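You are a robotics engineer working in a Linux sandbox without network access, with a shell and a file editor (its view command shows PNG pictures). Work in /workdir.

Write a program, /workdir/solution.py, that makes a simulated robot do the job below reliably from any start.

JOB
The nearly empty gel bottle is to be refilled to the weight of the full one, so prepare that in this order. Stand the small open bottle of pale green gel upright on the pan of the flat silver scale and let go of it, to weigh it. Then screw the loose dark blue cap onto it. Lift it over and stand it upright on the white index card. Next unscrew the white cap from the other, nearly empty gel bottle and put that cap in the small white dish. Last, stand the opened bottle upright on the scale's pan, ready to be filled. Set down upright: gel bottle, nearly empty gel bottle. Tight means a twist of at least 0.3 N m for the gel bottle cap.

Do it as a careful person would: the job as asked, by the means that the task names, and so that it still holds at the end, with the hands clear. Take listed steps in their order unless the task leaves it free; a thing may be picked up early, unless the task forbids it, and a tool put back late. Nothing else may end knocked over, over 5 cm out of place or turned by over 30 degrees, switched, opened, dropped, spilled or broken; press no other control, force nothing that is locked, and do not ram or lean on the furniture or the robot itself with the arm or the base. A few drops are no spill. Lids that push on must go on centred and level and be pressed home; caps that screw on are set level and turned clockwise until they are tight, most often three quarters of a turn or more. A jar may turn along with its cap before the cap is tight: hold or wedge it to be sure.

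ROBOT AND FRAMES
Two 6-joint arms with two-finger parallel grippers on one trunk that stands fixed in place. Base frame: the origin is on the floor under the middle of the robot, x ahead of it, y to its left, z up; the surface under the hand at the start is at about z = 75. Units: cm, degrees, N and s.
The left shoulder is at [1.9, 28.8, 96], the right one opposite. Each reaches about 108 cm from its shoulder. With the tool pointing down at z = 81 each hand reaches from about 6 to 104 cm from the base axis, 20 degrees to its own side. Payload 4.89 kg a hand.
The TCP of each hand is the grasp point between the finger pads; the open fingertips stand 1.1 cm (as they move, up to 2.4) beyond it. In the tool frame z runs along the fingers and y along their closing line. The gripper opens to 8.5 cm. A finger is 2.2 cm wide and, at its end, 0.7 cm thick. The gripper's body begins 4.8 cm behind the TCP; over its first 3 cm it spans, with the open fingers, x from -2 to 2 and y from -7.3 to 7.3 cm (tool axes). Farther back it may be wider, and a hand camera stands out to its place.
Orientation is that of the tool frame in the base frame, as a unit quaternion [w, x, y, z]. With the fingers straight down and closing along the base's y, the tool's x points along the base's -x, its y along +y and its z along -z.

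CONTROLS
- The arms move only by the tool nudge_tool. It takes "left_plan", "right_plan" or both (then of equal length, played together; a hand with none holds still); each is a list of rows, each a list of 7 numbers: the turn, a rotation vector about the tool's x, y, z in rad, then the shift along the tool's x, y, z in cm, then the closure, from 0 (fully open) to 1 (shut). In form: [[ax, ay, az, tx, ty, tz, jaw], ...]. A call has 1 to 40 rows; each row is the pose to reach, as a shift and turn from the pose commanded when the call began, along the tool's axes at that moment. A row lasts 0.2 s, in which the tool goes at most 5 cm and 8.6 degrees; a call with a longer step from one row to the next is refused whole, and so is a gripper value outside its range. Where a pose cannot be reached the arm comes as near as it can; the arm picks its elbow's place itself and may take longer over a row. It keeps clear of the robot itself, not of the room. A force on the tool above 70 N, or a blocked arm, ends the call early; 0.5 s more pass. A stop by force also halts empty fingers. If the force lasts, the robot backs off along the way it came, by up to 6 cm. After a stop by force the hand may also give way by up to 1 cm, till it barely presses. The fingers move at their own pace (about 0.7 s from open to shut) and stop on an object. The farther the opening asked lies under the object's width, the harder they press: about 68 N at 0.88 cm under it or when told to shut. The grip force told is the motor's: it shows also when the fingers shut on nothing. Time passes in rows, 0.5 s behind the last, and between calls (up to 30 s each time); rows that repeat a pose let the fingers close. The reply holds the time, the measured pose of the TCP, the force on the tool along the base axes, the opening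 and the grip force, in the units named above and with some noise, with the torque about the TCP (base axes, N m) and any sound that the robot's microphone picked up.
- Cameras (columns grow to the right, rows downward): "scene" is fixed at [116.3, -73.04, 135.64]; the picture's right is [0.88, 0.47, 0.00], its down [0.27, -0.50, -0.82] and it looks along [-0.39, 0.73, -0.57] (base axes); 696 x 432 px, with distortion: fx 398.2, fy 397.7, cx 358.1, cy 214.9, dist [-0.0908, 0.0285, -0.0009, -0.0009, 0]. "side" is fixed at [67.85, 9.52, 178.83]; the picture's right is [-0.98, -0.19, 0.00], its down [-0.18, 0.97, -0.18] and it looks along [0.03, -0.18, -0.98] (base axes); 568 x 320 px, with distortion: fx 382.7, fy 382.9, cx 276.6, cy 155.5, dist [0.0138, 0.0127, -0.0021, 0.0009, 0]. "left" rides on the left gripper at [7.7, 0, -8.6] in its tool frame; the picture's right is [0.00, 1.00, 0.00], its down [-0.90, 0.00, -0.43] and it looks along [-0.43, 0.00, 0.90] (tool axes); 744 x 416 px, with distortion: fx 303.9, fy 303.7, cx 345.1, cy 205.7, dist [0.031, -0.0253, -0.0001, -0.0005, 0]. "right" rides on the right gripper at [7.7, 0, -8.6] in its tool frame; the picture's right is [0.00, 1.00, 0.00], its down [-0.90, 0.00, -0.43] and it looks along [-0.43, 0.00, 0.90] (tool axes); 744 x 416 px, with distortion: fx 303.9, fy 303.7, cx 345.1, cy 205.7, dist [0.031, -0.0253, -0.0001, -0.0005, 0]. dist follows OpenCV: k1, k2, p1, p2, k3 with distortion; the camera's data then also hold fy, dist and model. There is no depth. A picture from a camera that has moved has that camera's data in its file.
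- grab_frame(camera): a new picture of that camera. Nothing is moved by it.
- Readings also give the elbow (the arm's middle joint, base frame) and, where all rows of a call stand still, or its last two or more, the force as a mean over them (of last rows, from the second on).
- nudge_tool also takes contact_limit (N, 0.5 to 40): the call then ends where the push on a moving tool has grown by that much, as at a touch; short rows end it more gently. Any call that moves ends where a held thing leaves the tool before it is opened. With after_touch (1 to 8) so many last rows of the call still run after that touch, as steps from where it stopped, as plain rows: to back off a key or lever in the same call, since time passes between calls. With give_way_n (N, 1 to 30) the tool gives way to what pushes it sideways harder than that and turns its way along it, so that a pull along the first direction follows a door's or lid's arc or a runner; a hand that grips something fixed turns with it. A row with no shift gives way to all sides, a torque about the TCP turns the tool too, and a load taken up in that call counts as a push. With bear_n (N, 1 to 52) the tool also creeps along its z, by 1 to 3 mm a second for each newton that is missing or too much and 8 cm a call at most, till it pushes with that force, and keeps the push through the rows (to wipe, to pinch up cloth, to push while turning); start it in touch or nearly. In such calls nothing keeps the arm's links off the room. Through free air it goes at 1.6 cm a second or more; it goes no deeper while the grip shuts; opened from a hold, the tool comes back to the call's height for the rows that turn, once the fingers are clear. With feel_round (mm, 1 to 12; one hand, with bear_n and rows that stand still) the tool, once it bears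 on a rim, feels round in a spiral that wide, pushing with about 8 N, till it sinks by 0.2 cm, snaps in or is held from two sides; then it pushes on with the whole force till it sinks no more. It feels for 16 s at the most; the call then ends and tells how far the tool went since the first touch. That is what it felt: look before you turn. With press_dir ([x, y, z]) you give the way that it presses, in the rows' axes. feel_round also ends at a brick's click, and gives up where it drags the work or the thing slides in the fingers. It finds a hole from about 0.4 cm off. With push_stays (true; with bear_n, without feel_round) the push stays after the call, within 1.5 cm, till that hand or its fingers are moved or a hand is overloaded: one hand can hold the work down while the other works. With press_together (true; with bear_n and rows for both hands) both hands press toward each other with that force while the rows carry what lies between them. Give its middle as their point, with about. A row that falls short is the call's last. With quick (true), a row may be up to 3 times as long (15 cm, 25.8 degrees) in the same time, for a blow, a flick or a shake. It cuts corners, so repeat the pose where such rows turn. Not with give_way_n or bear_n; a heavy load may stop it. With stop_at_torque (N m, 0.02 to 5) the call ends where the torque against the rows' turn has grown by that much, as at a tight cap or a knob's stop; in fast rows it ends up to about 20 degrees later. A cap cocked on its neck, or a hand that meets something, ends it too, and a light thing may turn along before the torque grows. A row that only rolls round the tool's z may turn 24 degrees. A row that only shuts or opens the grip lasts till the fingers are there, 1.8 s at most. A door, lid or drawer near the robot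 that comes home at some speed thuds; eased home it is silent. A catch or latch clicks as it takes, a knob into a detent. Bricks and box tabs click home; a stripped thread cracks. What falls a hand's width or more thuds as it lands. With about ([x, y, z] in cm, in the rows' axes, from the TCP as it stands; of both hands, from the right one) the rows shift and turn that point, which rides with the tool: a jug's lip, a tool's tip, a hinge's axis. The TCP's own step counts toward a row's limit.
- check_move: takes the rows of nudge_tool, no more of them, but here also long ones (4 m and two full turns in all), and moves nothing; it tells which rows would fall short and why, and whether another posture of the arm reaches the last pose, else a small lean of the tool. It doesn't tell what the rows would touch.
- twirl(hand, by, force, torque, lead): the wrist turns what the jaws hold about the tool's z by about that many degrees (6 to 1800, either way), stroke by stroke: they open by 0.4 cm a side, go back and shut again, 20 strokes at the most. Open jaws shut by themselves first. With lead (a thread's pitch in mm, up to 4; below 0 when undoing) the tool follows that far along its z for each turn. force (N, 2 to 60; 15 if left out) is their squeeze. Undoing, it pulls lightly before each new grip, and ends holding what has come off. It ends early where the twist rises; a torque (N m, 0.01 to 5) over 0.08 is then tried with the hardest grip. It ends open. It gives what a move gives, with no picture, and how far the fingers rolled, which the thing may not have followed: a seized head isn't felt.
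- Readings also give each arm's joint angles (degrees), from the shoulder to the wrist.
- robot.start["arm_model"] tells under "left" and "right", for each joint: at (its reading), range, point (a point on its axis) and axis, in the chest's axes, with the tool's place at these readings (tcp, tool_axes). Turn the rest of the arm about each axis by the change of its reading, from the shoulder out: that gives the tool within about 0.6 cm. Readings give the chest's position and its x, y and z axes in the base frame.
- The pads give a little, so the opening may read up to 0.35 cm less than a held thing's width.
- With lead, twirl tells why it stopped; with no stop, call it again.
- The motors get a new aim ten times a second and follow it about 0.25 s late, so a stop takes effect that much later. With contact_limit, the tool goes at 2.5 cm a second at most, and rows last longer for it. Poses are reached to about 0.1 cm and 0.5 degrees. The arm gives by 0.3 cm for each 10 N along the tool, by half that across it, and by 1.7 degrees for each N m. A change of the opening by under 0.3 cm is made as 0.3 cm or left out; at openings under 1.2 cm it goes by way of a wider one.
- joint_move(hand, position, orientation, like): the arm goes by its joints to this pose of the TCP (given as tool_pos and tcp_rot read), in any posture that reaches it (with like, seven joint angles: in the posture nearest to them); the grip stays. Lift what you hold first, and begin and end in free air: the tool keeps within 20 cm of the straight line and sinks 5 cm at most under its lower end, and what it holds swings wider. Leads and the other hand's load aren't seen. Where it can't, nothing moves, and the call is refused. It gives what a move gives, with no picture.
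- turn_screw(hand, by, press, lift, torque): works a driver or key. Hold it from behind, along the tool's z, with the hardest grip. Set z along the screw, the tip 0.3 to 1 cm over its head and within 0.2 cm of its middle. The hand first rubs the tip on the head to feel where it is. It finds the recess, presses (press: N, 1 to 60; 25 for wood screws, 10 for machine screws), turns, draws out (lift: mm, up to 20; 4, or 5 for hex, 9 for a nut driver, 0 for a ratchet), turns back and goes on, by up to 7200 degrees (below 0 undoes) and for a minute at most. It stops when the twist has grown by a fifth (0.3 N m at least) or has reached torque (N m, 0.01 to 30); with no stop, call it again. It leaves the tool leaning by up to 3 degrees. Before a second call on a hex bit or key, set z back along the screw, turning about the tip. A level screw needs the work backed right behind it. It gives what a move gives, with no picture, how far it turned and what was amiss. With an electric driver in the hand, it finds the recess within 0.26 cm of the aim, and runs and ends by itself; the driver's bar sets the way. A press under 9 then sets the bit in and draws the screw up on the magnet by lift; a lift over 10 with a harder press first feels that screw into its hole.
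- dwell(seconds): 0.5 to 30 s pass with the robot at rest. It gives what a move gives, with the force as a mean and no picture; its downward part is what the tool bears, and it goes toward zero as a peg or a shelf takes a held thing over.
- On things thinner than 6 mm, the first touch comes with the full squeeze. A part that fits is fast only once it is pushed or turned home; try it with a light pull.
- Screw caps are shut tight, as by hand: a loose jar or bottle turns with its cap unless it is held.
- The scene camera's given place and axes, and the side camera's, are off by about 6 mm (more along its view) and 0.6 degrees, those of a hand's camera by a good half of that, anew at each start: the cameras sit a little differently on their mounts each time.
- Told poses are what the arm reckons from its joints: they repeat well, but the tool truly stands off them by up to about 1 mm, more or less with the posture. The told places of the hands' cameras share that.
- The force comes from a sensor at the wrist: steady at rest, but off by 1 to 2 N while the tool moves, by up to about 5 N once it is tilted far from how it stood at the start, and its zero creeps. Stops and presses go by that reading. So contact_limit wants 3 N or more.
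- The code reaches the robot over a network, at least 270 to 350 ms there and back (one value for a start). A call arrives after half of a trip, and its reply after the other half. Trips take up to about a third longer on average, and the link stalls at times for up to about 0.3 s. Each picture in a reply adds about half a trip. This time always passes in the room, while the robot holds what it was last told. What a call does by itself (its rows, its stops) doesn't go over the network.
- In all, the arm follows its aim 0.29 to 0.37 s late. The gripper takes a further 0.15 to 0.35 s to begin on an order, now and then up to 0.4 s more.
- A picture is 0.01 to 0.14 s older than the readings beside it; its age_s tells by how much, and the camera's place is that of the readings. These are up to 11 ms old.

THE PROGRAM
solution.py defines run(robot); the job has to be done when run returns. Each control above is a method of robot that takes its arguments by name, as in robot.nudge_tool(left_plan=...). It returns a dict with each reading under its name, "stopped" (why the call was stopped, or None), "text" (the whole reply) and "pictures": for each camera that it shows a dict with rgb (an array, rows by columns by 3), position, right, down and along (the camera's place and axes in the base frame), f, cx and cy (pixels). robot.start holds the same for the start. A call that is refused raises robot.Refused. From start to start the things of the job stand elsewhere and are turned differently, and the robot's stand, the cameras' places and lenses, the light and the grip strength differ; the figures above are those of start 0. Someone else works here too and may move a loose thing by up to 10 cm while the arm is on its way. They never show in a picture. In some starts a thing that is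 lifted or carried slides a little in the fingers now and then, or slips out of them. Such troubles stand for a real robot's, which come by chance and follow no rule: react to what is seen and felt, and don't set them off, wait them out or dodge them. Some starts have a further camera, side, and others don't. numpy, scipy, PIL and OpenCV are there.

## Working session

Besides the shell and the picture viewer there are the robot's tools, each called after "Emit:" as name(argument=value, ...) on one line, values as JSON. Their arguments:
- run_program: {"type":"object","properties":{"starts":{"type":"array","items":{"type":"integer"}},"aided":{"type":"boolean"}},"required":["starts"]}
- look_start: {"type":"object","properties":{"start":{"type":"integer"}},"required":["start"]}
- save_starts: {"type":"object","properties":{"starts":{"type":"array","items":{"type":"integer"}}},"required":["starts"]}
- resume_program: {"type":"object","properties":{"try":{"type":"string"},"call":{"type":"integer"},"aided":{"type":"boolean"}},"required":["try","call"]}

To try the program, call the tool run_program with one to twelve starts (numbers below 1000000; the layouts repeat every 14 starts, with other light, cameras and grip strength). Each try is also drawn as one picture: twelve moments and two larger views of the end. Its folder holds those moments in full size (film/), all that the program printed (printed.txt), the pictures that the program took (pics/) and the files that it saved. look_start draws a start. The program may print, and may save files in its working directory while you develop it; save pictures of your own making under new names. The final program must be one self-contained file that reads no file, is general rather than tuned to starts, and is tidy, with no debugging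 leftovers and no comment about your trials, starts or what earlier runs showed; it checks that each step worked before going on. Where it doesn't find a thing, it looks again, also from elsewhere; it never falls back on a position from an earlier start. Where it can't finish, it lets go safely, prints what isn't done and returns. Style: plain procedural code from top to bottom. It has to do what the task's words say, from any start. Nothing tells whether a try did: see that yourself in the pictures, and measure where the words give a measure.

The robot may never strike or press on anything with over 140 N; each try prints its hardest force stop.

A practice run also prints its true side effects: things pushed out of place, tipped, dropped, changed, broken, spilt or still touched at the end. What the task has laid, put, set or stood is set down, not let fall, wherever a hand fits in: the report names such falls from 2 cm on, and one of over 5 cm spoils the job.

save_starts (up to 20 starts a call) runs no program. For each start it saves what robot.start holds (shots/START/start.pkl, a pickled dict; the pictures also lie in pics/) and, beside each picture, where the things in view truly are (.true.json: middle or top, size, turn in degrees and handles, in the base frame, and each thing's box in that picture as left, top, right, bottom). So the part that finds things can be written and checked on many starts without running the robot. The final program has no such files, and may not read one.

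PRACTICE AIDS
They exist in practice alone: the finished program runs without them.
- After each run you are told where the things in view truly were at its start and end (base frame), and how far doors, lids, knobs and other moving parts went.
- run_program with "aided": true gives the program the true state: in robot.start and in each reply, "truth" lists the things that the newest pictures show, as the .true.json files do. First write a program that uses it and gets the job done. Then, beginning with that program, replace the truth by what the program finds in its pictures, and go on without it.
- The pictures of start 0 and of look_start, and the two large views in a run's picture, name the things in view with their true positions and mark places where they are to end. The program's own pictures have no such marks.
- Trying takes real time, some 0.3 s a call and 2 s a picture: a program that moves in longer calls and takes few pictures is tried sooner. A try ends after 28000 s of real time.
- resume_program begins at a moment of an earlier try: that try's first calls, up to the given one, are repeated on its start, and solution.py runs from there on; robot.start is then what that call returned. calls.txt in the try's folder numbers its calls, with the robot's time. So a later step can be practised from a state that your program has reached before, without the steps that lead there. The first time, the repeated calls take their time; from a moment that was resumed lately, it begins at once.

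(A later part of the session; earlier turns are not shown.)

View /workdir/dev/m.png

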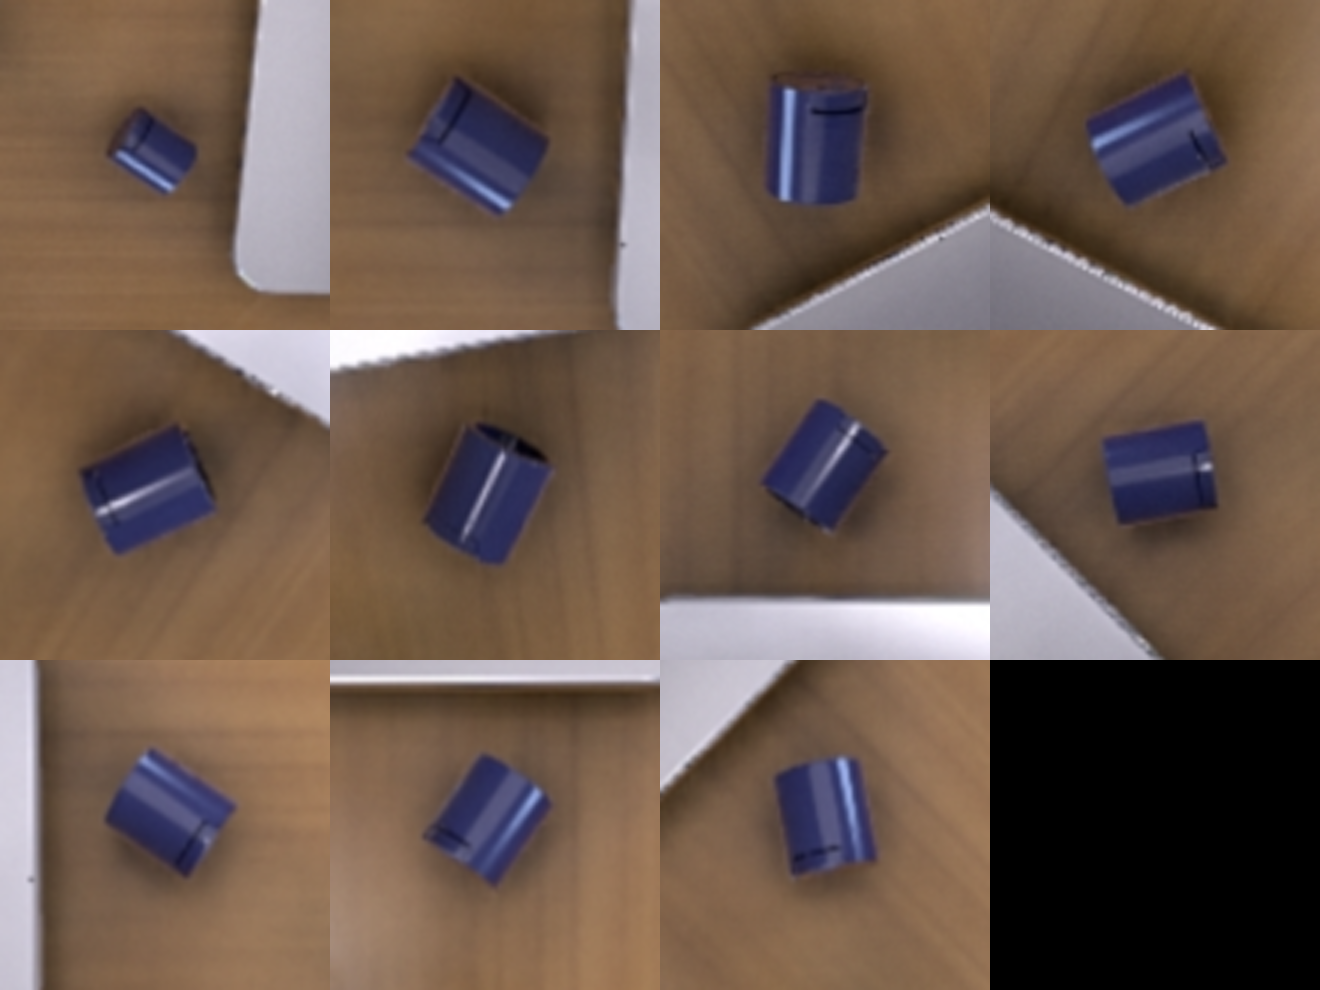

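Emit:
run_program(starts=[39,40,41,42,43,44,45,46,47,48,49,50], aided=true)

```text
start 39: the program ran to its end; ended at 549 s after 184 calls; force stops 0; side effects: none; picture: runs/016_start39/film.png
truly, at the start (base frame, cm): hand gel bottle middle [72.6, 2.5, 79.4], turned 154.0 degrees; parts scale pan top [61.1, 15.0, 76.8], turned -90.0 degrees; index card middle [55.3, -26.5, 75.1], turned -110.0 degrees; nearly empty gel bottle middle [54.8, -0.1, 79.4], turned 162.0 degrees; white gel bottle cap middle [54.8, -0.1, 83.6], turned 162.0 degrees; small dish middle [95.7, 6.2, 76.3], turned -6.0 degrees; blue press top middle [77.0, -21.0, 77.4], turned to 0.0 degrees (shut 0.0, open 20.0); rechargeable battery middle [78.7, 37.9, 77.8], turned 95.0 degrees; gel bottle cap middle [77.0, -21.0, 76.0], turned -90.0 degrees; rechargeable battery middle [78.7, 41.5, 77.8], turned 58.0 degrees; parts scale middle [59.3, 15.0, 75.9], turned -90.0 degrees; rechargeable battery middle [82.3, 37.9, 77.8], turned -16.0 degrees; rechargeable battery middle [78.7, 45.1, 77.8], turned 21.0 degrees; rechargeable battery middle [82.3, 41.5, 77.8], turned -53.0 degrees; battery rack middle [80.5, 41.5, 76.1], turned -90.0 degrees; white press top middle [54.8, -0.1, 85.0], turned to 0.0 degrees (shut 0.0, open 20.0)
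truly, at the end (base frame, cm): hand gel bottle middle [55.5, -26.5, 79.7], turned -180.0 degrees; parts scale pan top [61.1, 15.0, 76.8], turned -90.0 degrees; index card middle [55.3, -26.5, 75.1], turned -110.0 degrees; nearly empty gel bottle middle [61.2, 15.2, 81.2], turned 164.0 degrees; white gel bottle cap middle [95.4, 5.9, 76.4], turned -150.0 degrees; small dish middle [95.7, 6.2, 76.3], turned -6.0 degrees; blue press top middle [55.5, -26.5, 85.2], turned to 0.0 degrees (shut 0.0, open 20.0); gel bottle cap middle [55.5, -26.5, 83.8], turned 66.0 degrees; rechargeable battery middle [78.7, 41.5, 77.8], turned 58.0 degrees; rechargeable battery middle [78.7, 45.1, 77.8], turned 21.0 degrees; rechargeable battery middle [78.7, 37.9, 77.8], turned 95.0 degrees; parts scale middle [59.3, 15.0, 75.9], turned -90.0 degrees; battery rack middle [80.5, 41.5, 76.1], turned -90.0 degrees; rechargeable battery middle [82.3, 41.5, 77.8], turned -53.0 degrees; rechargeable battery middle [82.3, 45.1, 77.8], turned -90.0 degrees; rechargeable battery middle [82.3, 37.9, 77.8], turned -16.0 degrees
truly, parts that move: blue press top turns from 0 (shut) to 20 (open) degrees: 0 at the start, 0 to 0 on the way, 0 at the end; white press top turns from 0 (shut) to 20 (open) degrees: 0 at the start, 0 to 0 on the way, 0 at the end; parts scale tare button slides from 0 (shut) to 2 (open) mm: -0 at the start, -0 to -0 on the way, -0 at the end; test button slides from 0 (shut) to 2 (open) mm: -0 at the start, -0 to -0 on the way, -0 at the end; battery tester lid turns from 0 (shut) to 125 (open) degrees: -0 at the start, -0 to -0 on the way, -0 at the end
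The job is done.

start 40: the program ran to its end; ended at 548 s after 176 calls; force stops 0; side effects: none; picture: runs/016_start40/film.png
truly, at the start (base frame, cm): hand gel bottle middle [71.7, -9.0, 79.4], turned 113.0 degrees; parts scale pan top [70.9, 15.0, 76.8], turned -90.0 degrees; index card middle [55.8, -23.5, 75.1], turned 112.0 degrees; nearly empty gel bottle middle [68.4, -26.8, 79.4], turned -168.0 degrees; white gel bottle cap middle [68.4, -26.8, 83.6], turned -168.0 degrees; small dish middle [89.9, -11.1, 76.3], turned -94.0 degrees; parts scale tare button middle [60.5, 9.5, 76.9], slid to -0.0 (shut 0.0, open 0.2); parts scale middle [69.1, 15.0, 75.9], turned -90.0 degrees; white press top middle [68.4, -26.8, 85.0], turned to 0.0 degrees (shut 0.0, open 20.0); rechargeable battery middle [78.7, 37.9, 77.8], turned 95.0 degrees; rechargeable battery middle [82.3, 37.9, 77.8], turned -16.0 degrees; rechargeable battery middle [78.7, 41.5, 77.8], turned 58.0 degrees; blue press top middle [77.0, -21.0, 77.4], turned to 0.0 degrees (shut 0.0, open 20.0); gel bottle cap middle [77.0, -21.0, 76.0], turned -90.0 degrees; rechargeable battery middle [82.3, 41.5, 77.8], turned -53.0 degrees; battery rack middle [80.5, 41.5, 76.1], turned -90.0 degrees
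truly, at the end (base frame, cm): hand gel bottle middle [55.5, -23.5, 79.7], turned -174.0 degrees; parts scale pan top [70.9, 15.0, 76.8], turned -90.0 degrees; index card middle [55.8, -23.5, 75.1], turned 112.0 degrees; nearly empty gel bottle middle [70.7, 15.0, 81.2], turned -139.0 degrees; white gel bottle cap middle [89.5, -11.2, 76.4], turned -157.0 degrees; small dish middle [89.9, -11.1, 76.3], turned -94.0 degrees; blue press top middle [55.5, -23.5, 85.2], turned to 0.0 degrees (shut 0.0, open 20.0); gel bottle cap middle [55.5, -23.5, 83.8], turned -78.0 degrees; rechargeable battery middle [78.7, 41.5, 77.8], turned 58.0 degrees; rechargeable battery middle [78.7, 45.1, 77.8], turned 21.0 degrees; rechargeable battery middle [78.7, 37.9, 77.8], turned 95.0 degrees; battery rack middle [80.5, 41.5, 76.1], turned -90.0 degrees; rechargeable battery middle [82.3, 41.5, 77.8], turned -53.0 degrees; rechargeable battery middle [82.3, 45.1, 77.8], turned -90.0 degrees; rechargeable battery middle [82.3, 37.9, 77.8], turned -16.0 degrees
truly, parts that move: parts scale tare button slides from 0 (shut) to 2 (open) mm: -0 at the start, -0 to -0 on the way, -0 at the end; white press top turns from 0 (shut) to 20 (open) degrees: 0 at the start, 0 to 0 on the way, 0 at the end; blue press top turns from 0 (shut) to 20 (open) degrees: 0 at the start, 0 to 0 on the way, 0 at the end; test button slides from 0 (shut) to 2 (open) mm: -0 at the start, -0 to -0 on the way, -0 at the end; front thumb screw turns from 0 (shut) to 720 (open) degrees: 0 at the start, 0 to 0 on the way, 0 at the end; battery tester lid turns from 0 (shut) to 125 (open) degrees: -0 at the start, -0 to -0 on the way, -0 at the end
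The job is done.

start 41: the program ran to its end; ended at 583 s after 185 calls; force stops 0; side effects: none; picture: runs/016_start41/film.png
truly, at the start (base frame, cm): hand gel bottle middle [71.0, -7.0, 79.4], turned 19.0 degrees; parts scale pan top [74.8, 20.0, 76.8], turned -90.0 degrees; index card middle [65.9, -47.6, 75.1], turned 48.0 degrees; nearly empty gel bottle middle [54.4, 11.1, 79.4], turned 136.0 degrees; white gel bottle cap middle [54.4, 11.1, 83.6], turned 136.0 degrees; small dish middle [95.7, -7.9, 76.3], turned 118.0 degrees; white press top middle [54.4, 11.1, 85.0], turned to 0.0 degrees (shut 0.0, open 20.0); parts scale tare button middle [64.4, 14.5, 76.9], slid to -0.0 (shut 0.0, open 0.2); blue press top middle [77.0, -16.0, 77.4], turned to 0.0 degrees (shut 0.0, open 20.0); gel bottle cap middle [77.0, -16.0, 76.0], turned -90.0 degrees; parts scale middle [73.0, 20.0, 75.9], turned -90.0 degrees
truly, at the end (base frame, cm): hand gel bottle middle [66.3, -47.4, 79.7], turned -16.0 degrees; parts scale pan top [74.8, 20.0, 76.8], turned -90.0 degrees; index card middle [65.9, -47.6, 75.1], turned 48.0 degrees; nearly empty gel bottle middle [74.4, 19.4, 81.2], turned 172.0 degrees; white gel bottle cap middle [96.1, -7.7, 76.4], turned -171.0 degrees; small dish middle [95.7, -7.9, 76.3], turned 118.0 degrees; blue press top middle [66.3, -47.4, 85.2], turned to 0.0 degrees (shut 0.0, open 20.0); gel bottle cap middle [66.3, -47.4, 83.8], turned -134.0 degrees; rechargeable battery middle [78.7, 42.9, 77.8], turned 95.0 degrees; rechargeable battery middle [78.7, 46.5, 77.8], turned 58.0 degrees; rechargeable battery middle [78.7, 50.1, 77.8], turned 21.0 degrees; parts scale tare button middle [64.4, 14.5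, 76.9], slid to -0.0 (shut 0.0, open 0.2); rechargeable battery middle [82.3, 42.9, 77.8], turned -16.0 degrees; battery rack middle [80.5, 46.5, 76.1], turned -90.0 degrees; rechargeable battery middle [82.3, 46.5, 77.8], turned -53.0 degrees; parts scale middle [73.0, 20.0, 75.9], turned -90.0 degrees
truly, parts that move: white press top turns from 0 (shut) to 20 (open) degrees: 0 at the start, 0 to 0 on the way, 0 at the end; parts scale tare button slides from 0 (shut) to 2 (open) mm: -0 at the start, -0 to -0 on the way, -0 at the end; blue press top turns from 0 (shut) to 20 (open) degrees: 0 at the start, 0 to 0 on the way, 0 at the end; test button slides from 0 (shut) to 2 (open) mm: -0 at the start, -0 to -0 on the way, -0 at the end; front thumb screw turns from 0 (shut) to 720 (open) degrees: 0 at the start, 0 to 0 on the way, 0 at the end; back thumb screw turns from 0 (shut) to 720 (open) degrees: 0 at the start, 0 to 0 on the way, 0 at the end; motor test rig lid turns from 0 (shut) to 125 (open) degrees: -0 at the start, -0 to -0 on the way, -0 at the end; motor switch slides from 0 (shut) to 12 (open) mm: 0 at the start, 0 to 0 on the way, 0 at the end
The job is done.

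start 42: the program ran to its end; ended at 586 s after 180 calls; force stops 0; side effects: none; picture: runs/016_start42/film.png
truly, at the start (base frame, cm): hand gel bottle middle [66.6, -20.3, 79.4], turned 8.0 degrees; parts scale pan top [71.8, 16.4, 76.8], turned -90.0 degrees; index card middle [76.1, -39.5, 75.1], turned -148.0 degrees; nearly empty gel bottle middle [56.2, 1.4, 79.4], turned 70.0 degrees; white gel bottle cap middle [56.2, 1.4, 83.6], turned 70.0 degrees; small dish middle [104.4, 3.9, 76.3], turned 71.0 degrees; parts scale middle [70.0, 16.4, 75.9], turned -90.0 degrees; white press top middle [56.2, 1.4, 85.0], turned to 0.0 degrees (shut 0.0, open 20.0); parts scale tare button middle [61.4, 10.9, 76.9], slid to -0.0 (shut 0.0, open 0.2); large steel washer middle [92.8, 11.3, 75.2], turned -90.0 degrees; rechargeable battery middle [83.7, 47.9, 77.8], turned 95.0 degrees; blue press top middle [82.0, -11.0, 77.4], turned to 0.0 degrees (shut 0.0, open 20.0); rechargeable battery middle [87.3, 47.9, 77.8], turned -16.0 degrees; gel bottle cap middle [82.0, -11.0, 76.0], turned -90.0 degrees; rechargeable battery middle [83.7, 51.5, 77.8], turned 58.0 degrees
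truly, at the end (base frame, cm): hand gel bottle middle [76.2, -39.6, 79.7], turned -9.0 degrees; parts scale pan top [71.8, 16.4, 76.8], turned -90.0 degrees; index card middle [76.1, -39.5, 75.1], turned -148.0 degrees; nearly empty gel bottle middle [72.0, 16.4, 81.2], turned -14.0 degrees; white gel bottle cap middle [104.2, 4.0, 76.4], turned -43.0 degrees; small dish middle [104.4, 3.9, 76.3], turned 71.0 degrees; blue press top middle [76.2, -39.6, 85.2], turned to 0.0 degrees (shut 0.0, open 20.0); gel bottle cap middle [76.2, -39.6, 83.8], turned 54.0 degrees
truly, parts that move: white press top turns from 0 (shut) to 20 (open) degrees: 0 at the start, 0 to 0 on the way, 0 at the end; parts scale tare button slides from 0 (shut) to 2 (open) mm: -0 at the start, -0 to -0 on the way, -0 at the end; blue press top turns from 0 (shut) to 20 (open) degrees: 0 at the start, 0 to 0 on the way, 0 at the end; front thumb screw turns from 0 (shut) to 720 (open) degrees: 0 at the start, 0 to 0 on the way, 0 at the end; back thumb screw turns from 0 (shut) to 720 (open) degrees: 0 at the start, 0 to 0 on the way, 0 at the end; motor test rig lid turns from 0 (shut) to 125 (open) degrees: -0 at the start, -0 to -0 on the way, -0 at the end; motor switch slides from 0 (shut) to 12 (open) mm: 0 at the start, 0 to 0 on the way, 0 at the end
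The job is done.

start 43: the program ran to its end; ended at 584 s after 179 calls; force stops 0; side effects: none; picture: runs/016_start43/film.png
truly, at the start (base frame, cm): hand gel bottle middle [74.4, 7.1, 79.4], turned -138.0 degrees; parts scale pan top [71.8, 24.0, 76.8], turned -90.0 degrees; index card middle [76.1, -5.0, 75.1], turned -31.0 degrees; nearly empty gel bottle middle [57.9, -1.7, 79.4], turned 108.0 degrees; white gel bottle cap middle [57.9, -1.7, 83.6], turned 108.0 degrees; small dish middle [94.2, -4.4, 76.3], turned 144.0 degrees; white press top middle [57.9, -1.7, 85.0], turned to 0.0 degrees (shut 0.0, open 20.0); blue press top middle [82.0, -16.0, 77.4], turned to 0.0 degrees (shut 0.0, open 20.0); gel bottle cap middle [82.0, -16.0, 76.0], turned -90.0 degrees; parts scale tare button middle [61.4, 18.5, 76.9], slid to -0.0 (shut 0.0, open 0.2); parts scale middle [70.0, 24.0, 75.9], turned -90.0 degrees
truly, at the end (base frame, cm): hand gel bottle middle [76.1, -4.8, 79.7], turned -168.0 degrees; parts scale pan top [71.8, 24.0, 76.8], turned -90.0 degrees; index card middle [76.1, -5.0, 75.1], turned -31.0 degrees; nearly empty gel bottle middle [71.7, 23.8, 81.2], turned -7.0 degrees; white gel bottle cap middle [93.9, -4.4, 76.4], turned 22.0 degrees; small dish middle [94.2, -4.4, 76.3], turned 144.0 degrees; parts scale tare button middle [61.4, 18.5, 76.9], slid to -0.0 (shut 0.0, open 0.2); parts scale middle [70.0, 24.0, 75.9], turned -90.0 degrees
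truly, parts that move: white press top turns from 0 (shut) to 20 (open) degrees: 0 at the start, 0 to 0 on the way, 0 at the end; blue press top turns from 0 (shut) to 20 (open) degrees: 0 at the start, 0 to 0 on the way, 0 at the end; parts scale tare button slides from 0 (shut) to 2 (open) mm: -0 at the start, -0 to -0 on the way, -0 at the end; test button slides from 0 (shut) to 2 (open) mm: -0 at the start, -0 to -0 on the way, -0 at the end
The job is done.

start 44: the program ran to its end; ended at 588 s after 188 calls; force stops 0; side effects: none; picture: runs/016_start44/film.png
truly, at the start (base frame, cm): hand gel bottle middle [58.0, -1.9, 79.4], turned 124.0 degrees; parts scale pan top [59.6, 25.0, 76.8], turned -90.0 degrees; index card middle [62.4, -44.1, 75.1], turned -154.0 degrees; nearly empty gel bottle middle [66.1, -17.0, 79.4], turned 100.0 degrees; white gel bottle cap middle [66.1, -17.0, 83.6], turned 100.0 degrees; small dish middle [90.2, 5.7, 76.3], turned 69.0 degrees; white press top middle [66.1, -17.0, 85.0], turned to 0.0 degrees (shut 0.0, open 20.0); parts scale tare button middle [49.2, 19.5, 76.9], slid to -0.0 (shut 0.0, open 0.2); parts scale middle [57.8, 25.0, 75.9], turned -90.0 degrees
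truly, at the end (base frame, cm): hand gel bottle middle [62.4, -44.4, 79.7], turned 165.0 degrees; parts scale pan top [59.6, 25.0, 76.8], turned -90.0 degrees; index card middle [62.4, -44.1, 75.1], turned -154.0 degrees; nearly empty gel bottle middle [59.7, 25.0, 81.2], turned 172.0 degrees; white gel bottle cap middle [90.0, 5.2, 76.4], turned -177.0 degrees; small dish middle [90.2, 5.7, 76.3], turned 69.0 degrees; blue press top middle [62.4, -44.4, 85.2], turned to 0.0 degrees (shut 0.0, open 20.0); gel bottle cap middle [62.4, -44.4, 83.8], turned -112.0 degrees; parts scale middle [57.8, 25.0, 75.9], turned -90.0 degrees; parts scale tare button middle [49.2, 19.5, 76.9], slid to -0.0 (shut 0.0, open 0.2); rechargeable battery middle [78.7, 47.9, 77.8], turned 95.0 degrees; rechargeable battery middle [78.7, 51.5, 77.8], turned 58.0 degrees; rechargeable battery middle [78.7, 55.1, 77.8], turned 21.0 degrees; rechargeable battery middle [82.3, 47.9, 77.8], turned -16.0 degrees
truly, parts that move: white press top turns from 0 (shut) to 20 (open) degrees: 0 at the start, 0 to 0 on the way, 0 at the end; parts scale tare button slides from 0 (shut) to 2 (open) mm: -0 at the start, -0 to -0 on the way, -0 at the end; blue press top turns from 0 (shut) to 20 (open) degrees: 0 at the start, 0 to 0 on the way, 0 at the end; motor switch slides from 0 (shut) to 12 (open) mm: 0 at the start, 0 to 0 on the way, 0 at the end; motor test rig lid turns from 0 (shut) to 125 (open) degrees: -0 at the start, -0 to -0 on the way, -0 at the end; front thumb screw turns from 0 (shut) to 720 (open) degrees: 0 at the start, 0 to 0 on the way, 0 at the end; back thumb screw turns from 0 (shut) to 720 (open) degrees: 0 at the start, 0 to 0 on the way, 0 at the end; power bank button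 slides from 0 (shut) to 2 (open) mm: -0 at the start, -0 to -0 on the way, -0 at the end
The job is done.

start 45: the program ran to its end; ended at 544 s after 176 calls; force stops 0; side effects: none; picture: runs/016_start45/film.png
truly, at the start (base frame, cm): hand gel bottle middle [70.7, 7.0, 79.4], turned -97.0 degrees; parts scale pan top [71.8, 31.3, 76.8], turned -90.0 degrees; index card middle [66.3, -16.1, 75.1], turned -138.0 degrees; nearly empty gel bottle middle [56.9, 13.4, 79.4], turned 6.0 degrees; white gel bottle cap middle [56.9, 13.4, 83.6], turned 6.0 degrees; small dish middle [81.6, 3.3, 76.3], turned -101.0 degrees; white press top middle [56.9, 13.4, 85.0], turned to 0.0 degrees (shut 0.0, open 20.0); parts scale tare button middle [61.4, 25.8, 76.9], slid to -0.0 (shut 0.0, open 0.2); parts scale middle [70.0, 31.3, 75.9], turned -90.0 degrees; rechargeable battery middle [83.7, 47.9, 77.8], turned 95.0 degrees; rechargeable battery middle [83.7, 51.5, 77.8], turned 58.0 degrees; rechargeable battery middle [87.3, 47.9, 77.8], turned -16.0 degrees; rechargeable battery middle [83.7, 55.1, 77.8], turned 21.0 degrees; battery rack middle [85.5, 51.5, 76.1], turned -90.0 degrees; rechargeable battery middle [87.3, 51.5, 77.8], turned -53.0 degrees; blue press top middle [82.0, -11.0, 77.4], turned to 0.0 degrees (shut 0.0, open 20.0)
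truly, at the end (base frame, cm): hand gel bottle middle [66.3, -16.2, 79.7], turned 8.0 degrees; parts scale pan top [71.8, 31.3, 76.8], turned -90.0 degrees; index card middle [66.3, -16.1, 75.1], turned -138.0 degrees; nearly empty gel bottle middle [71.5, 31.4, 81.2], turned 0.0 degrees; white gel bottle cap middle [81.6, 3.2, 76.4], turned 25.0 degrees; small dish middle [81.6, 3.3, 76.3], turned -101.0 degrees; parts scale tare button middle [61.4, 25.8, 76.9], slid to -0.0 (shut 0.0, open 0.2); parts scale middle [70.0, 31.3, 75.9], turned -90.0 degrees; blue press top middle [66.3, -16.2, 85.2], turned to 0.0 degrees (shut 0.0, open 20.0); gel bottle cap middle [66.3, -16.2, 83.8], turned 69.0 degrees
truly, parts that move: white press top turns from 0 (shut) to 20 (open) degrees: 0 at the start, 0 to 0 on the way, 0 at the end; parts scale tare button slides from 0 (shut) to 2 (open) mm: -0 at the start, -0 to -0 on the way, -0 at the end; blue press top turns from 0 (shut) to 20 (open) degrees: 0 at the start, 0 to 0 on the way, 0 at the end; front thumb screw turns from 0 (shut) to 720 (open) degrees: 0 at the start, 0 to 0 on the way, 0 at the end; test button slides from 0 (shut) to 2 (open) mm: -0 at the start, -0 to -0 on the way, -0 at the end
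The job is done.

start 46: the program ran to its end; ended at 549 s after 186 calls; force stops 0; side effects: none; picture: runs/016_start46/film.png
truly, at the start (base frame, cm): hand gel bottle middle [77.1, -38.7, 79.4], turned 175.0 degrees; parts scale pan top [71.8, 10.1, 76.8], turned -90.0 degrees; index card middle [64.0, -47.5, 75.1], turned 36.0 degrees; nearly empty gel bottle middle [73.5, -26.1, 79.4], turned -157.0 degrees; white gel bottle cap middle [73.5, -26.1, 83.6], turned -157.0 degrees; small dish middle [101.1, -0.8, 76.3], turned 73.0 degrees; parts scale tare button middle [61.4, 4.6, 76.9], slid to -0.0 (shut 0.0, open 0.2); white press top middle [73.5, -26.1, 85.0], turned to 0.0 degrees (shut 0.0, open 20.0); parts scale middle [70.0, 10.1, 75.9], turned -90.0 degrees
truly, at the end (base frame, cm): hand gel bottle middle [63.7, -47.2, 79.7], turned 158.0 degrees; parts scale pan top [71.8, 10.1, 76.8], turned -90.0 degrees; index card middle [64.0, -47.5, 75.1], turned 36.0 degrees; nearly empty gel bottle middle [71.5, 10.3, 81.2], turned -150.0 degrees; white gel bottle cap middle [100.7, -0.6, 76.4], turned 87.0 degrees; small dish middle [101.1, -0.8, 76.3], turned 73.0 degrees; blue press top middle [63.7, -47.2, 85.2], turned to 0.0 degrees (shut 0.0, open 20.0); gel bottle cap middle [63.7, -47.2, 83.8], turned 41.0 degrees
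truly, parts that move: parts scale tare button slides from 0 (shut) to 2 (open) mm: -0 at the start, -0 to -0 on the way, -0 at the end; white press top turns from 0 (shut) to 20 (open) degrees: 0 at the start, 0 to 0 on the way, 0 at the end; blue press top turns from 0 (shut) to 20 (open) degrees: 0 at the start, 0 to 0 on the way, 0 at the end; front thumb screw turns from 0 (shut) to 720 (open) degrees: 0 at the start, 0 to 0 on the way, 0 at the end; back thumb screw turns from 0 (shut) to 720 (open) degrees: 0 at the start, 0 to 0 on the way, 0 at the end; motor switch slides from 0 (shut) to 12 (open) mm: 0 at the start, 0 to 0 on the way, 0 at the end; motor test rig lid turns from 0 (shut) to 125 (open) degrees: -0 at the start, -0 to -0 on the way, -0 at the end; test button slides from 0 (shut) to 2 (open) mm: -0 at the start, -0 to -0 on the way, -0 at the end
The job is done.

start 47: the program ran to its end; ended at 574 s after 183 calls; force stops 0; side effects: none; picture: runs/016_start47/film.png
truly, at the start (base frame, cm): hand gel bottle middle [64.2, 14.1, 79.4], turned -44.0 degrees; parts scale pan top [66.8, 32.1, 76.8], turned -90.0 degrees; index card middle [69.0, -4.2, 75.1], turned 101.0 degrees; nearly empty gel bottle middle [50.7, -3.2, 79.4], turned -165.0 degrees; white gel bottle cap middle [50.7, -3.2, 83.6], turned -165.0 degrees; small dish middle [93.0, 3.4, 76.3], turned 98.0 degrees; white press top middle [50.7, -3.2, 85.0], turned to 0.0 degrees (shut 0.0, open 20.0); blue press top middle [77.0, -11.0, 77.4], turned to 0.0 degrees (shut 0.0, open 20.0); gel bottle cap middle [77.0, -11.0, 76.0], turned -90.0 degrees; parts scale middle [65.0, 32.1, 75.9], turned -90.0 degrees; parts scale tare button middle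 [56.4, 26.6, 76.9], slid to -0.0 (shut 0.0, open 0.2); rechargeable battery middle [78.7, 47.9, 77.8], turned 95.0 degrees; rechargeable battery middle [78.7, 51.5, 77.8], turned 58.0 degrees; rechargeable battery middle [82.3, 47.9, 77.8], turned -16.0 degrees; rechargeable battery middle [78.7, 55.1, 77.8], turned 21.0 degrees; rechargeable battery middle [82.3, 51.5, 77.8], turned -53.0 degrees
truly, at the end (base frame, cm): hand gel bottle middle [69.6, -4.4, 79.7], turned 13.0 degrees; parts scale pan top [66.8, 32.1, 76.8], turned -90.0 degrees; index card middle [69.0, -4.2, 75.1], turned 101.0 degrees; nearly empty gel bottle middle [66.8, 32.0, 81.2], turned 178.0 degrees; white gel bottle cap middle [93.0, 3.2, 76.4], turned -164.0 degrees; small dish middle [93.0, 3.4, 76.3], turned 98.0 degrees; parts scale tare button middle [56.4, 26.6, 76.9], slid to -0.0 (shut 0.0, open 0.2); parts scale middle [65.0, 32.1, 75.9], turned -90.0 degrees; rechargeable battery middle [78.7, 47.9, 77.8], turned 95.0 degrees; rechargeable battery middle [78.7, 51.5, 77.8], turned 58.0 degrees; rechargeable battery middle [78.7, 55.1, 77.8], turned 21.0 degrees; rechargeable battery middle [82.3, 47.9, 77.8], turned -16.0 degrees
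truly, parts that move: white press top turns from 0 (shut) to 20 (open) degrees: 0 at the start, 0 to 0 on the way, 0 at the end; blue press top turns from 0 (shut) to 20 (open) degrees: 0 at the start, 0 to 0 on the way, 0 at the end; parts scale tare button slides from 0 (shut) to 2 (open) mm: -0 at the start, -0 to -0 on the way, -0 at the end; front thumb screw turns from 0 (shut) to 720 (open) degrees: 0 at the start, 0 to 0 on the way, 0 at the end; back thumb screw turns from 0 (shut) to 720 (open) degrees: 0 at the start, 0 to 0 on the way, 0 at the end; test button slides from 0 (shut) to 2 (open) mm: -0 at the start, -0 to -0 on the way, -0 at the end
The job is done.

start 48: the program ran to its end; ended at 584 s after 190 calls; force stops 0; side effects: none; picture: runs/016_start48/film.png
truly, at the start (base frame, cm): hand gel bottle middle [62.5, -13.8, 79.4], turned -177.0 degrees; parts scale pan top [76.6, 20.0, 76.8], turned -90.0 degrees; index card middle [74.3, -30.1, 75.1], turned 158.0 degrees; nearly empty gel bottle middle [57.6, -6.7, 79.4], turned -80.0 degrees; white gel bottle cap middle [57.6, -6.7, 83.6], turned -80.0 degrees; small dish middle [87.6, -3.8, 76.3], turned -142.0 degrees; white press top middle [57.6, -6.7, 85.0], turned to 0.0 degrees (shut 0.0, open 20.0); parts scale tare button middle [66.2, 14.5, 76.9], slid to -0.0 (shut 0.0, open 0.2); parts scale middle [74.8, 20.0, 75.9], turned -90.0 degrees
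truly, at the end (base frame, cm): hand gel bottle middle [74.5, -30.1, 79.7], turned -180.0 degrees; parts scale pan top [76.6, 20.0, 76.8], turned -90.0 degrees; index card middle [74.3, -30.1, 75.1], turned 158.0 degrees; nearly empty gel bottle middle [76.7, 19.7, 81.2], turned -177.0 degrees; white gel bottle cap middle [87.8, -3.8, 76.4], turned -153.0 degrees; small dish middle [87.6, -3.8, 76.3], turned -142.0 degrees; blue press top middle [74.5, -30.1, 85.2], turned to 0.0 degrees (shut 0.0, open 20.0); gel bottle cap middle [74.5, -30.1, 83.8], turned 54.0 degrees; parts scale tare button middle [66.2, 14.5, 76.9], slid to -0.0 (shut 0.0, open 0.2)
truly, parts that move: white press top turns from 0 (shut) to 20 (open) degrees: 0 at the start, 0 to 0 on the way, 0 at the end; parts scale tare button slides from 0 (shut) to 2 (open) mm: -0 at the start, -0 to -0 on the way, -0 at the end; blue press top turns from 0 (shut) to 20 (open) degrees: 0 at the start, 0 to 0 on the way, 0 at the end; test button slides from 0 (shut) to 2 (open) mm: -0 at the start, -0 to -0 on the way, -0 at the end; battery tester lid turns from 0 (shut) to 125 (open) degrees: -0 at the start, -0 to -0 on the way, -0 at the end; front thumb screw turns from 0 (shut) to 720 (open) degrees: 0 at the start, 0 to 0 on the way, 0 at the end; back thumb screw turns from 0 (shut) to 720 (open) degrees: 0 at the start, 0 to 0 on the way, 0 at the end
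Setback: the fingers missed the nearly empty bottle.
The job is done.

start 49: the program ran to its end; ended at 667 s after 211 calls; force stops 0; side effects: none; picture: runs/016_start49/film.png
truly, at the start (base frame, cm): hand gel bottle middle [74.9, -18.0, 79.4], turned -9.0 degrees; parts scale pan top [71.6, 25.0, 76.8], turned -90.0 degrees; index card middle [65.3, -6.1, 75.1], turned -30.0 degrees; nearly empty gel bottle middle [82.1, -10.9, 79.4], turned 92.0 degrees; white gel bottle cap middle [82.1, -10.9, 83.6], turned 92.0 degrees; small dish middle [102.0, 5.0, 76.3], turned 161.0 degrees; parts scale tare button middle [61.2, 19.5, 76.9], slid to -0.0 (shut 0.0, open 0.2); parts scale middle [69.8, 25.0, 75.9], turned -90.0 degrees; white press top middle [82.1, -10.9, 85.0], turned to 0.0 degrees (shut 0.0, open 20.0)
truly, at the end (base frame, cm): hand gel bottle middle [65.0, -6.1, 79.7], turned 14.0 degrees; parts scale pan top [71.6, 25.0, 76.8], turned -90.0 degrees; index card middle [65.3, -6.1, 75.1], turned -30.0 degrees; nearly empty gel bottle middle [71.1, 24.9, 81.2], turned -7.0 degrees; white gel bottle cap middle [101.9, 4.8, 76.4], turned 46.0 degrees; small dish middle [102.0, 5.0, 76.3], turned 161.0 degrees; parts scale tare button middle [61.2, 19.5, 76.9], slid to -0.0 (shut 0.0, open 0.2); parts scale middle [69.8, 25.0, 75.9], turned -90.0 degrees
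truly, parts that move: parts scale tare button slides from 0 (shut) to 2 (open) mm: -0 at the start, -0 to -0 on the way, -0 at the end; white press top turns from 0 (shut) to 20 (open) degrees: 0 at the start, 0 to 0 on the way, 0 at the end; blue press top turns from 0 (shut) to 20 (open) degrees: 0 at the start, 0 to 0 on the way, 0 at the end; front thumb screw turns from 0 (shut) to 720 (open) degrees: 0 at the start, 0 to 0 on the way, 0 at the end
The job is done.

start 50: the program ran to its end; ended at 577 s after 184 calls; force stops 0; side effects: none; picture: runs/016_start50/film.png
truly, at the start (base frame, cm): hand gel bottle middle [62.6, -12.0, 79.4], turned -41.0 degrees; parts scale pan top [84.0, 25.0, 76.8], turned -90.0 degrees; index card middle [79.8, -32.3, 75.1], turned -169.0 degrees; nearly empty gel bottle middle [73.2, -6.1, 79.4], turned 26.0 degrees; white gel bottle cap middle [73.2, -6.1, 83.6], turned 26.0 degrees; small dish middle [95.8, 7.0, 76.3], turned -131.0 degrees; parts scale tare button middle [73.6, 19.5, 76.9], slid to -0.0 (shut 0.0, open 0.2); parts scale middle [82.2, 25.0, 75.9], turned -90.0 degrees; white press top middle [73.2, -6.1, 85.0], turned to 0.0 degrees (shut 0.0, open 20.0)
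truly, at the end (base frame, cm): hand gel bottle middle [79.1, -32.3, 79.7], turned -7.0 degrees; parts scale pan top [84.0, 25.0, 76.8], turned -90.0 degrees; index card middle [79.8, -32.3, 75.1], turned -169.0 degrees; nearly empty gel bottle middle [84.0, 24.6, 81.2], turned -7.0 degrees; white gel bottle cap middle [95.9, 6.5, 76.4], turned 133.0 degrees; small dish middle [95.8, 7.0, 76.3], turned -131.0 degrees; blue press top middle [79.1, -32.3, 85.2], turned to 0.0 degrees (shut 0.0, open 20.0); gel bottle cap middle [79.1, -32.3, 83.8], turned 55.0 degrees
truly, parts that move: parts scale tare button slides from 0 (shut) to 2 (open) mm: -0 at the start, -0 to -0 on the way, -0 at the end; white press top turns from 0 (shut) to 20 (open) degrees: 0 at the start, 0 to 0 on the way, 0 at the end; blue press top turns from 0 (shut) to 20 (open) degrees: 0 at the start, 0 to 0 on the way, 0 at the end; test button slides from 0 (shut) to 2 (open) mm: -0 at the start, -0 to -0 on the way, -0 at the end; battery tester lid turns from 0 (shut) to 125 (open) degrees: -0 at the start, -0 to -0 on the way, -0 at the end; front thumb screw turns from 0 (shut) to 720 (open) degrees: 0 at the start, 0 to 0 on the way, 0 at the end; back thumb screw turns from 0 (shut) to 720 (open) degrees: 0 at the start, 0 to 0 on the way, 0 at the end
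The job is done.
```

```bash
cd /workdir && cat dev/show.sh; for d in runs/016_start*; do echo "== $d"; grep -E "Setback|MOVED|TRUTH|NOTFOUND|VISERR|STOP|SOUND|cap foot|felt|twirl|pinch" $d/log.txt | cut -c1-190; done
```

```text
#!/bin/bash
for d in runs/$1_start*; do echo "== ${d#*start}"; grep -v "battery\|DONE\|carry\|spot\|set down\|STOP twirl\|pinch\|holder\|job is" $d/log.txt | grep -v "load.*tilt [01]$" | sed "s/{'stopped': 'the twist at the wrist rose to the torque asked for'/TW/; s/{'stopped': 'it has come off its thread and is still held'/OFF/; s/, 'fingers rolled'//; s/, 'strokes.*//; s/  */ /g" | cut -c1-170 | tr '\n' '|' | cut -c1-${2:-900}; echo; done
== runs/016_start39
[ 43  112] pinch 3.4
[ 72  196] cap foot [-0.03  0.07  7.96]
[ 80  239] STOP twirl the twist at the wrist rose to the torque asked for
[ 80  239] twirl 1000 [75.99, -2.91, 85.59] 3.49 {'stopped': 'the twist at the wrist rose to the torque asked for', 'fingers rolled': 406.0, 'strokes': 4}
[125  347] pinch 3.4
[139  436] STOP twirl it has come off its thread and is still held
[139  436] twirl -1100 [55.86, -3.03, 86.59] 2.28 {'stopped': 'it has come off its thread and is still held', 'fingers rolled': -570.0, 'strokes': 4}
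== runs/016_start40
[ 45  132] pinch 3.4
[ 74  212] cap foot [0.04 0.04 8.89]
[ 75  225] STOP nudge_tool stopped in row 5 (right hand): it sank and bears again, or is held from two sides; the commanded pose is now the measured one
[ 75  225] felt [ 0.02 -0.07  7.99]
[ 83  267] STOP twirl the twist at the wrist rose to the torque asked for
[ 83  267] twirl 1000 [68.06, -2.92, 85.6] 3.49 {'stopped': 'the twist at the wrist rose to the torque asked for', 'fingers rolled': 407.0, 'strokes': 4}
[125  372] pinch 3.36
[141  453] STOP twirl it has come off its thread and is still held
[141  453] twirl -1100 [67.96, -17.01, 86.54] 2.32 {'stopped': 'it has come off its thread and is still held', 'fingers rolled': -550.0, 'strokes': 4}
== runs/016_start41
[ 43  121] pinch 3.4
[ 72  200] cap foot [ 0.01 -0.    7.99]
[ 80  252] STOP twirl the twist at the wrist rose to the torque asked for
[ 80  252] twirl 1000 [74.07, 2.02, 85.65] 3.49 {'stopped': 'the twist at the wrist rose to the torque asked for', 'fingers rolled': 435.0, 'strokes': 5}
[124  369] pinch 3.36
[136  455] STOP twirl it has come off its thread and is still held
[136  455] twirl -1100 [56.96, 2.95, 86.53] 2.28 {'stopped': 'it has come off its thread and is still held', 'fingers rolled': -570.0, 'strokes': 4}
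== runs/016_start42
[ 44  126] pinch 3.4
[ 71  208] cap foot [0.03 0.04 8.9 ]
[ 72  213] STOP nudge_tool stopped in row 5 (right hand): it sank and bears again, or is held from two sides; the commanded pose is now the measured one
[ 72  213] felt [-0.01 -0.04  7.99]
[ 80  264] STOP twirl the twist at the wrist rose to the torque asked for
[ 80  264] twirl 1000 [71.01, -2.92, 85.58] 3.47 {'stopped': 'the twist at the wrist rose to the torque asked for', 'fingers rolled': 451.0, 'strokes': 5}
[123  379] pinch 3.4
[135  466] STOP twirl it has come off its thread and is still held
[135  466] twirl -1100 [58.07, -1.05, 86.58] 2.29 {'stopped': 'it has come off its thread and is still held', 'fingers rolled': -570.0, 'strokes': 4}
== runs/016_start43
[ 45  122] pinch 3.36
[ 74  207] cap foot [0.08 0.06 8.92]
[ 75  214] STOP nudge_tool stopped in row 5 (right hand): it sank and bears again, or is held from two sides; the commanded pose is now the measured one
[ 75  214] felt [-0.06  0.09  8.02]
[ 83  266] STOP twirl the twist at the wrist rose to the torque asked for
[ 83  266] twirl 1000 [66.99, 6.01, 85.61] 3.48 {'stopped': 'the twist at the wrist rose to the torque asked for', 'fingers rolled': 451.0, 'strokes': 5}
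[121  372] pinch 3.39
[133  459] STOP twirl it has come off its thread and is still held
[133  459] twirl -1100 [58.84, 1.03, 86.62] 2.29 {'stopped': 'it has come off its thread and is still held', 'fingers rolled': -570.0, 'strokes': 4}
[171  566] VISERR scale pic 29 [-1.4  0.2] [0.55, 0.47, 0.48, 0.47, 0.47]
== runs/016_start44
[ 46  126] pinch 3.39
[ 74  206] cap foot [ 0.01 -0.03  8.02]
[ 82  257] STOP twirl the twist at the wrist rose to the torque asked for
[ 82  257] twirl 1000 [57.99, 7.08, 85.59] 3.46 {'stopped': 'the twist at the wrist rose to the torque asked for', 'fingers rolled': 478.0, 'strokes': 5}
[125  370] pinch 3.39
[141  462] STOP twirl it has come off its thread and is still held
[141  462] twirl -1100 [62.1, 3.08, 86.56] 2.27 {'stopped': 'it has come off its thread and is still held', 'fingers rolled': -570.0, 'strokes': 4}
== runs/016_start45
[ 48  125] pinch 3.4
[ 74  204] cap foot [0.01 0.06 8.01]
[ 82  254] STOP twirl the twist at the wrist rose to the torque asked for
[ 82  254] twirl 1000 [71.87, 13.94, 85.54] 3.49 {'stopped': 'the twist at the wrist rose to the torque asked for', 'fingers rolled': 451.0, 'strokes': 5}
[127  370] pinch 3.4
[143  461] STOP twirl it has come off its thread and is still held
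[143  461] twirl -1100 [57.98, 13.98, 86.65] 2.28 {'stopped': 'it has come off its thread and is still held', 'fingers rolled': -580.0, 'strokes': 4}
== runs/016_start46
[ 45  115] pinch 3.4
[ 74  196] cap foot [ 0.12 -0.08  8.91]
[ 75  201] STOP nudge_tool stopped in row 5 (right hand): it sank and bears again, or is held from two sides; the commanded pose is now the measured one
[ 75  201] felt [-0.04 -0.06  8.  ]
[ 83  243] STOP twirl the twist at the wrist rose to the torque asked for
[ 83  243] twirl 1000 [70.9, -7.97, 85.59] 3.44 {'stopped': 'the twist at the wrist rose to the torque asked for', 'fingers rolled': 407.0, 'strokes': 4}
[124  347] pinch 3.44
[140  425] STOP twirl it has come off its thread and is still held
[140  425] twirl -1100 [71.99, -13.03, 86.57] 2.28 {'stopped': 'it has come off its thread and is still held', 'fingers rolled': -550.0, 'strokes': 4}
== runs/016_start47
[  7   13] NOTFOUND blue cap pic 2 [0.39, 0.4, 0.35, 0.28] [77.0, -11.0, 76.0]
[ 47  125] pinch 3.39
[ 72  202] cap foot [-0.02  0.07  8.88]
[ 73  214] STOP nudge_tool stopped in row 5 (right hand): it sank and bears again, or is held from two sides; the commanded pose is now the measured one
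[ 73  214] felt [ 0.05 -0.01  8.  ]
[ 81  265] STOP twirl the twist at the wrist rose to the torque asked for
[ 81  265] twirl 1000 [62.17, 13.79, 85.57] 3.47 {'stopped': 'the twist at the wrist rose to the torque asked for', 'fingers rolled': 452.0, 'strokes': 5}
[125  372] pinch 3.35
[140  462] STOP twirl it has come off its thread and is still held
[140  462] twirl -1100 [53.87, 2.09, 86.51] 2.3 {'stopped': 'it has come off its thread and is still held', 'fingers rolled': -570.0, 'strokes': 4}
== runs/016_start48
[ 43  122] pinch 3.4
[ 73  208] cap foot [ 0.08 -0.01  8.92]
[ 74  213] STOP nudge_tool stopped in row 5 (right hand): it sank and bears again, or is held from two sides; the commanded pose is now the measured one
[ 74  213] felt [-0.06 -0.08  7.97]
[ 82  255] STOP twirl the twist at the wrist rose to the torque asked for
[ 82  255] twirl 1000 [71.01, 2.09, 85.62] 3.46 {'stopped': 'the twist at the wrist rose to the torque asked for', 'fingers rolled': 403.0, 'strokes': 4}
[122  359] pinch 3.17
[122  359] Setback: the fingers missed the nearly empty bottle.
[141  409] pinch 3.37
[155  498] STOP twirl it has come off its thread and is still held
[155  498] twirl -1100 [62.96, 1.03, 86.58] 2.31 {'stopped': 'it has come off its thread and is still held', 'fingers rolled': -570.0, 'strokes': 4}
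== runs/016_start49
[  7   14] NOTFOUND blue cap pic 2 [0.26, 0.17, 0.15, 0.1] [87.0, -11.0, 76.0]
[ 73  206] pinch 3.38
[101  291] cap foot [0.01 0.09 7.97]
[109  342] STOP twirl the twist at the wrist rose to the torque asked for
[109  342] twirl 1000 [69.14, 6.14, 85.56] 3.46 {'stopped': 'the twist at the wrist rose to the torque asked for', 'fingers rolled': 472.0, 'strokes': 5}
[148  451] pinch 3.38
[164  545] STOP twirl it has come off its thread and is still held
[164  545] twirl -1100 [75.94, 5.07, 86.51] 2.27 {'stopped': 'it has come off its thread and is still held', 'fingers rolled': -570.0, 'strokes': 4}
[187  612] VISERR dish pic 28 [-1.  -0.1] [0.65, 0.55, 0.08, 0.36, 0.65]
== runs/016_start50
[ 21   65] VISERR scale pic 6 [-1.1 -0.5] [0.52, 0.6, 0.6, 0.46, 0.6]
[ 43  124] pinch 3.38
[ 74  211] cap foot [ 0.15 -0.02  8.88]
[ 75  216] STOP nudge_tool stopped in row 5 (right hand): it sank and bears again, or is held from two sides; the commanded pose is now the measured one
[ 75  216] felt [0.01 0.01 7.99]
[ 83  258] STOP twirl the twist at the wrist rose to the torque asked for
[ 83  258] twirl 1000 [77.94, 7.05, 85.5] 3.46 {'stopped': 'the twist at the wrist rose to the torque asked for', 'fingers rolled': 405.0, 'strokes': 4}
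[125  368] pinch 3.38
[140  460] STOP twirl it has come off its thread and is still held
[140  460] twirl -1100 [73.95, -1.95, 86.59] 2.27 {'stopped': 'it has come off its thread and is still held', 'fingers rolled': -560.0, 'strokes': 4}
[176  558] VISERR scale pic 29 [-1.1 -0.5] [0.62, 0.6, 0.61, 0.47, 0.6]
```

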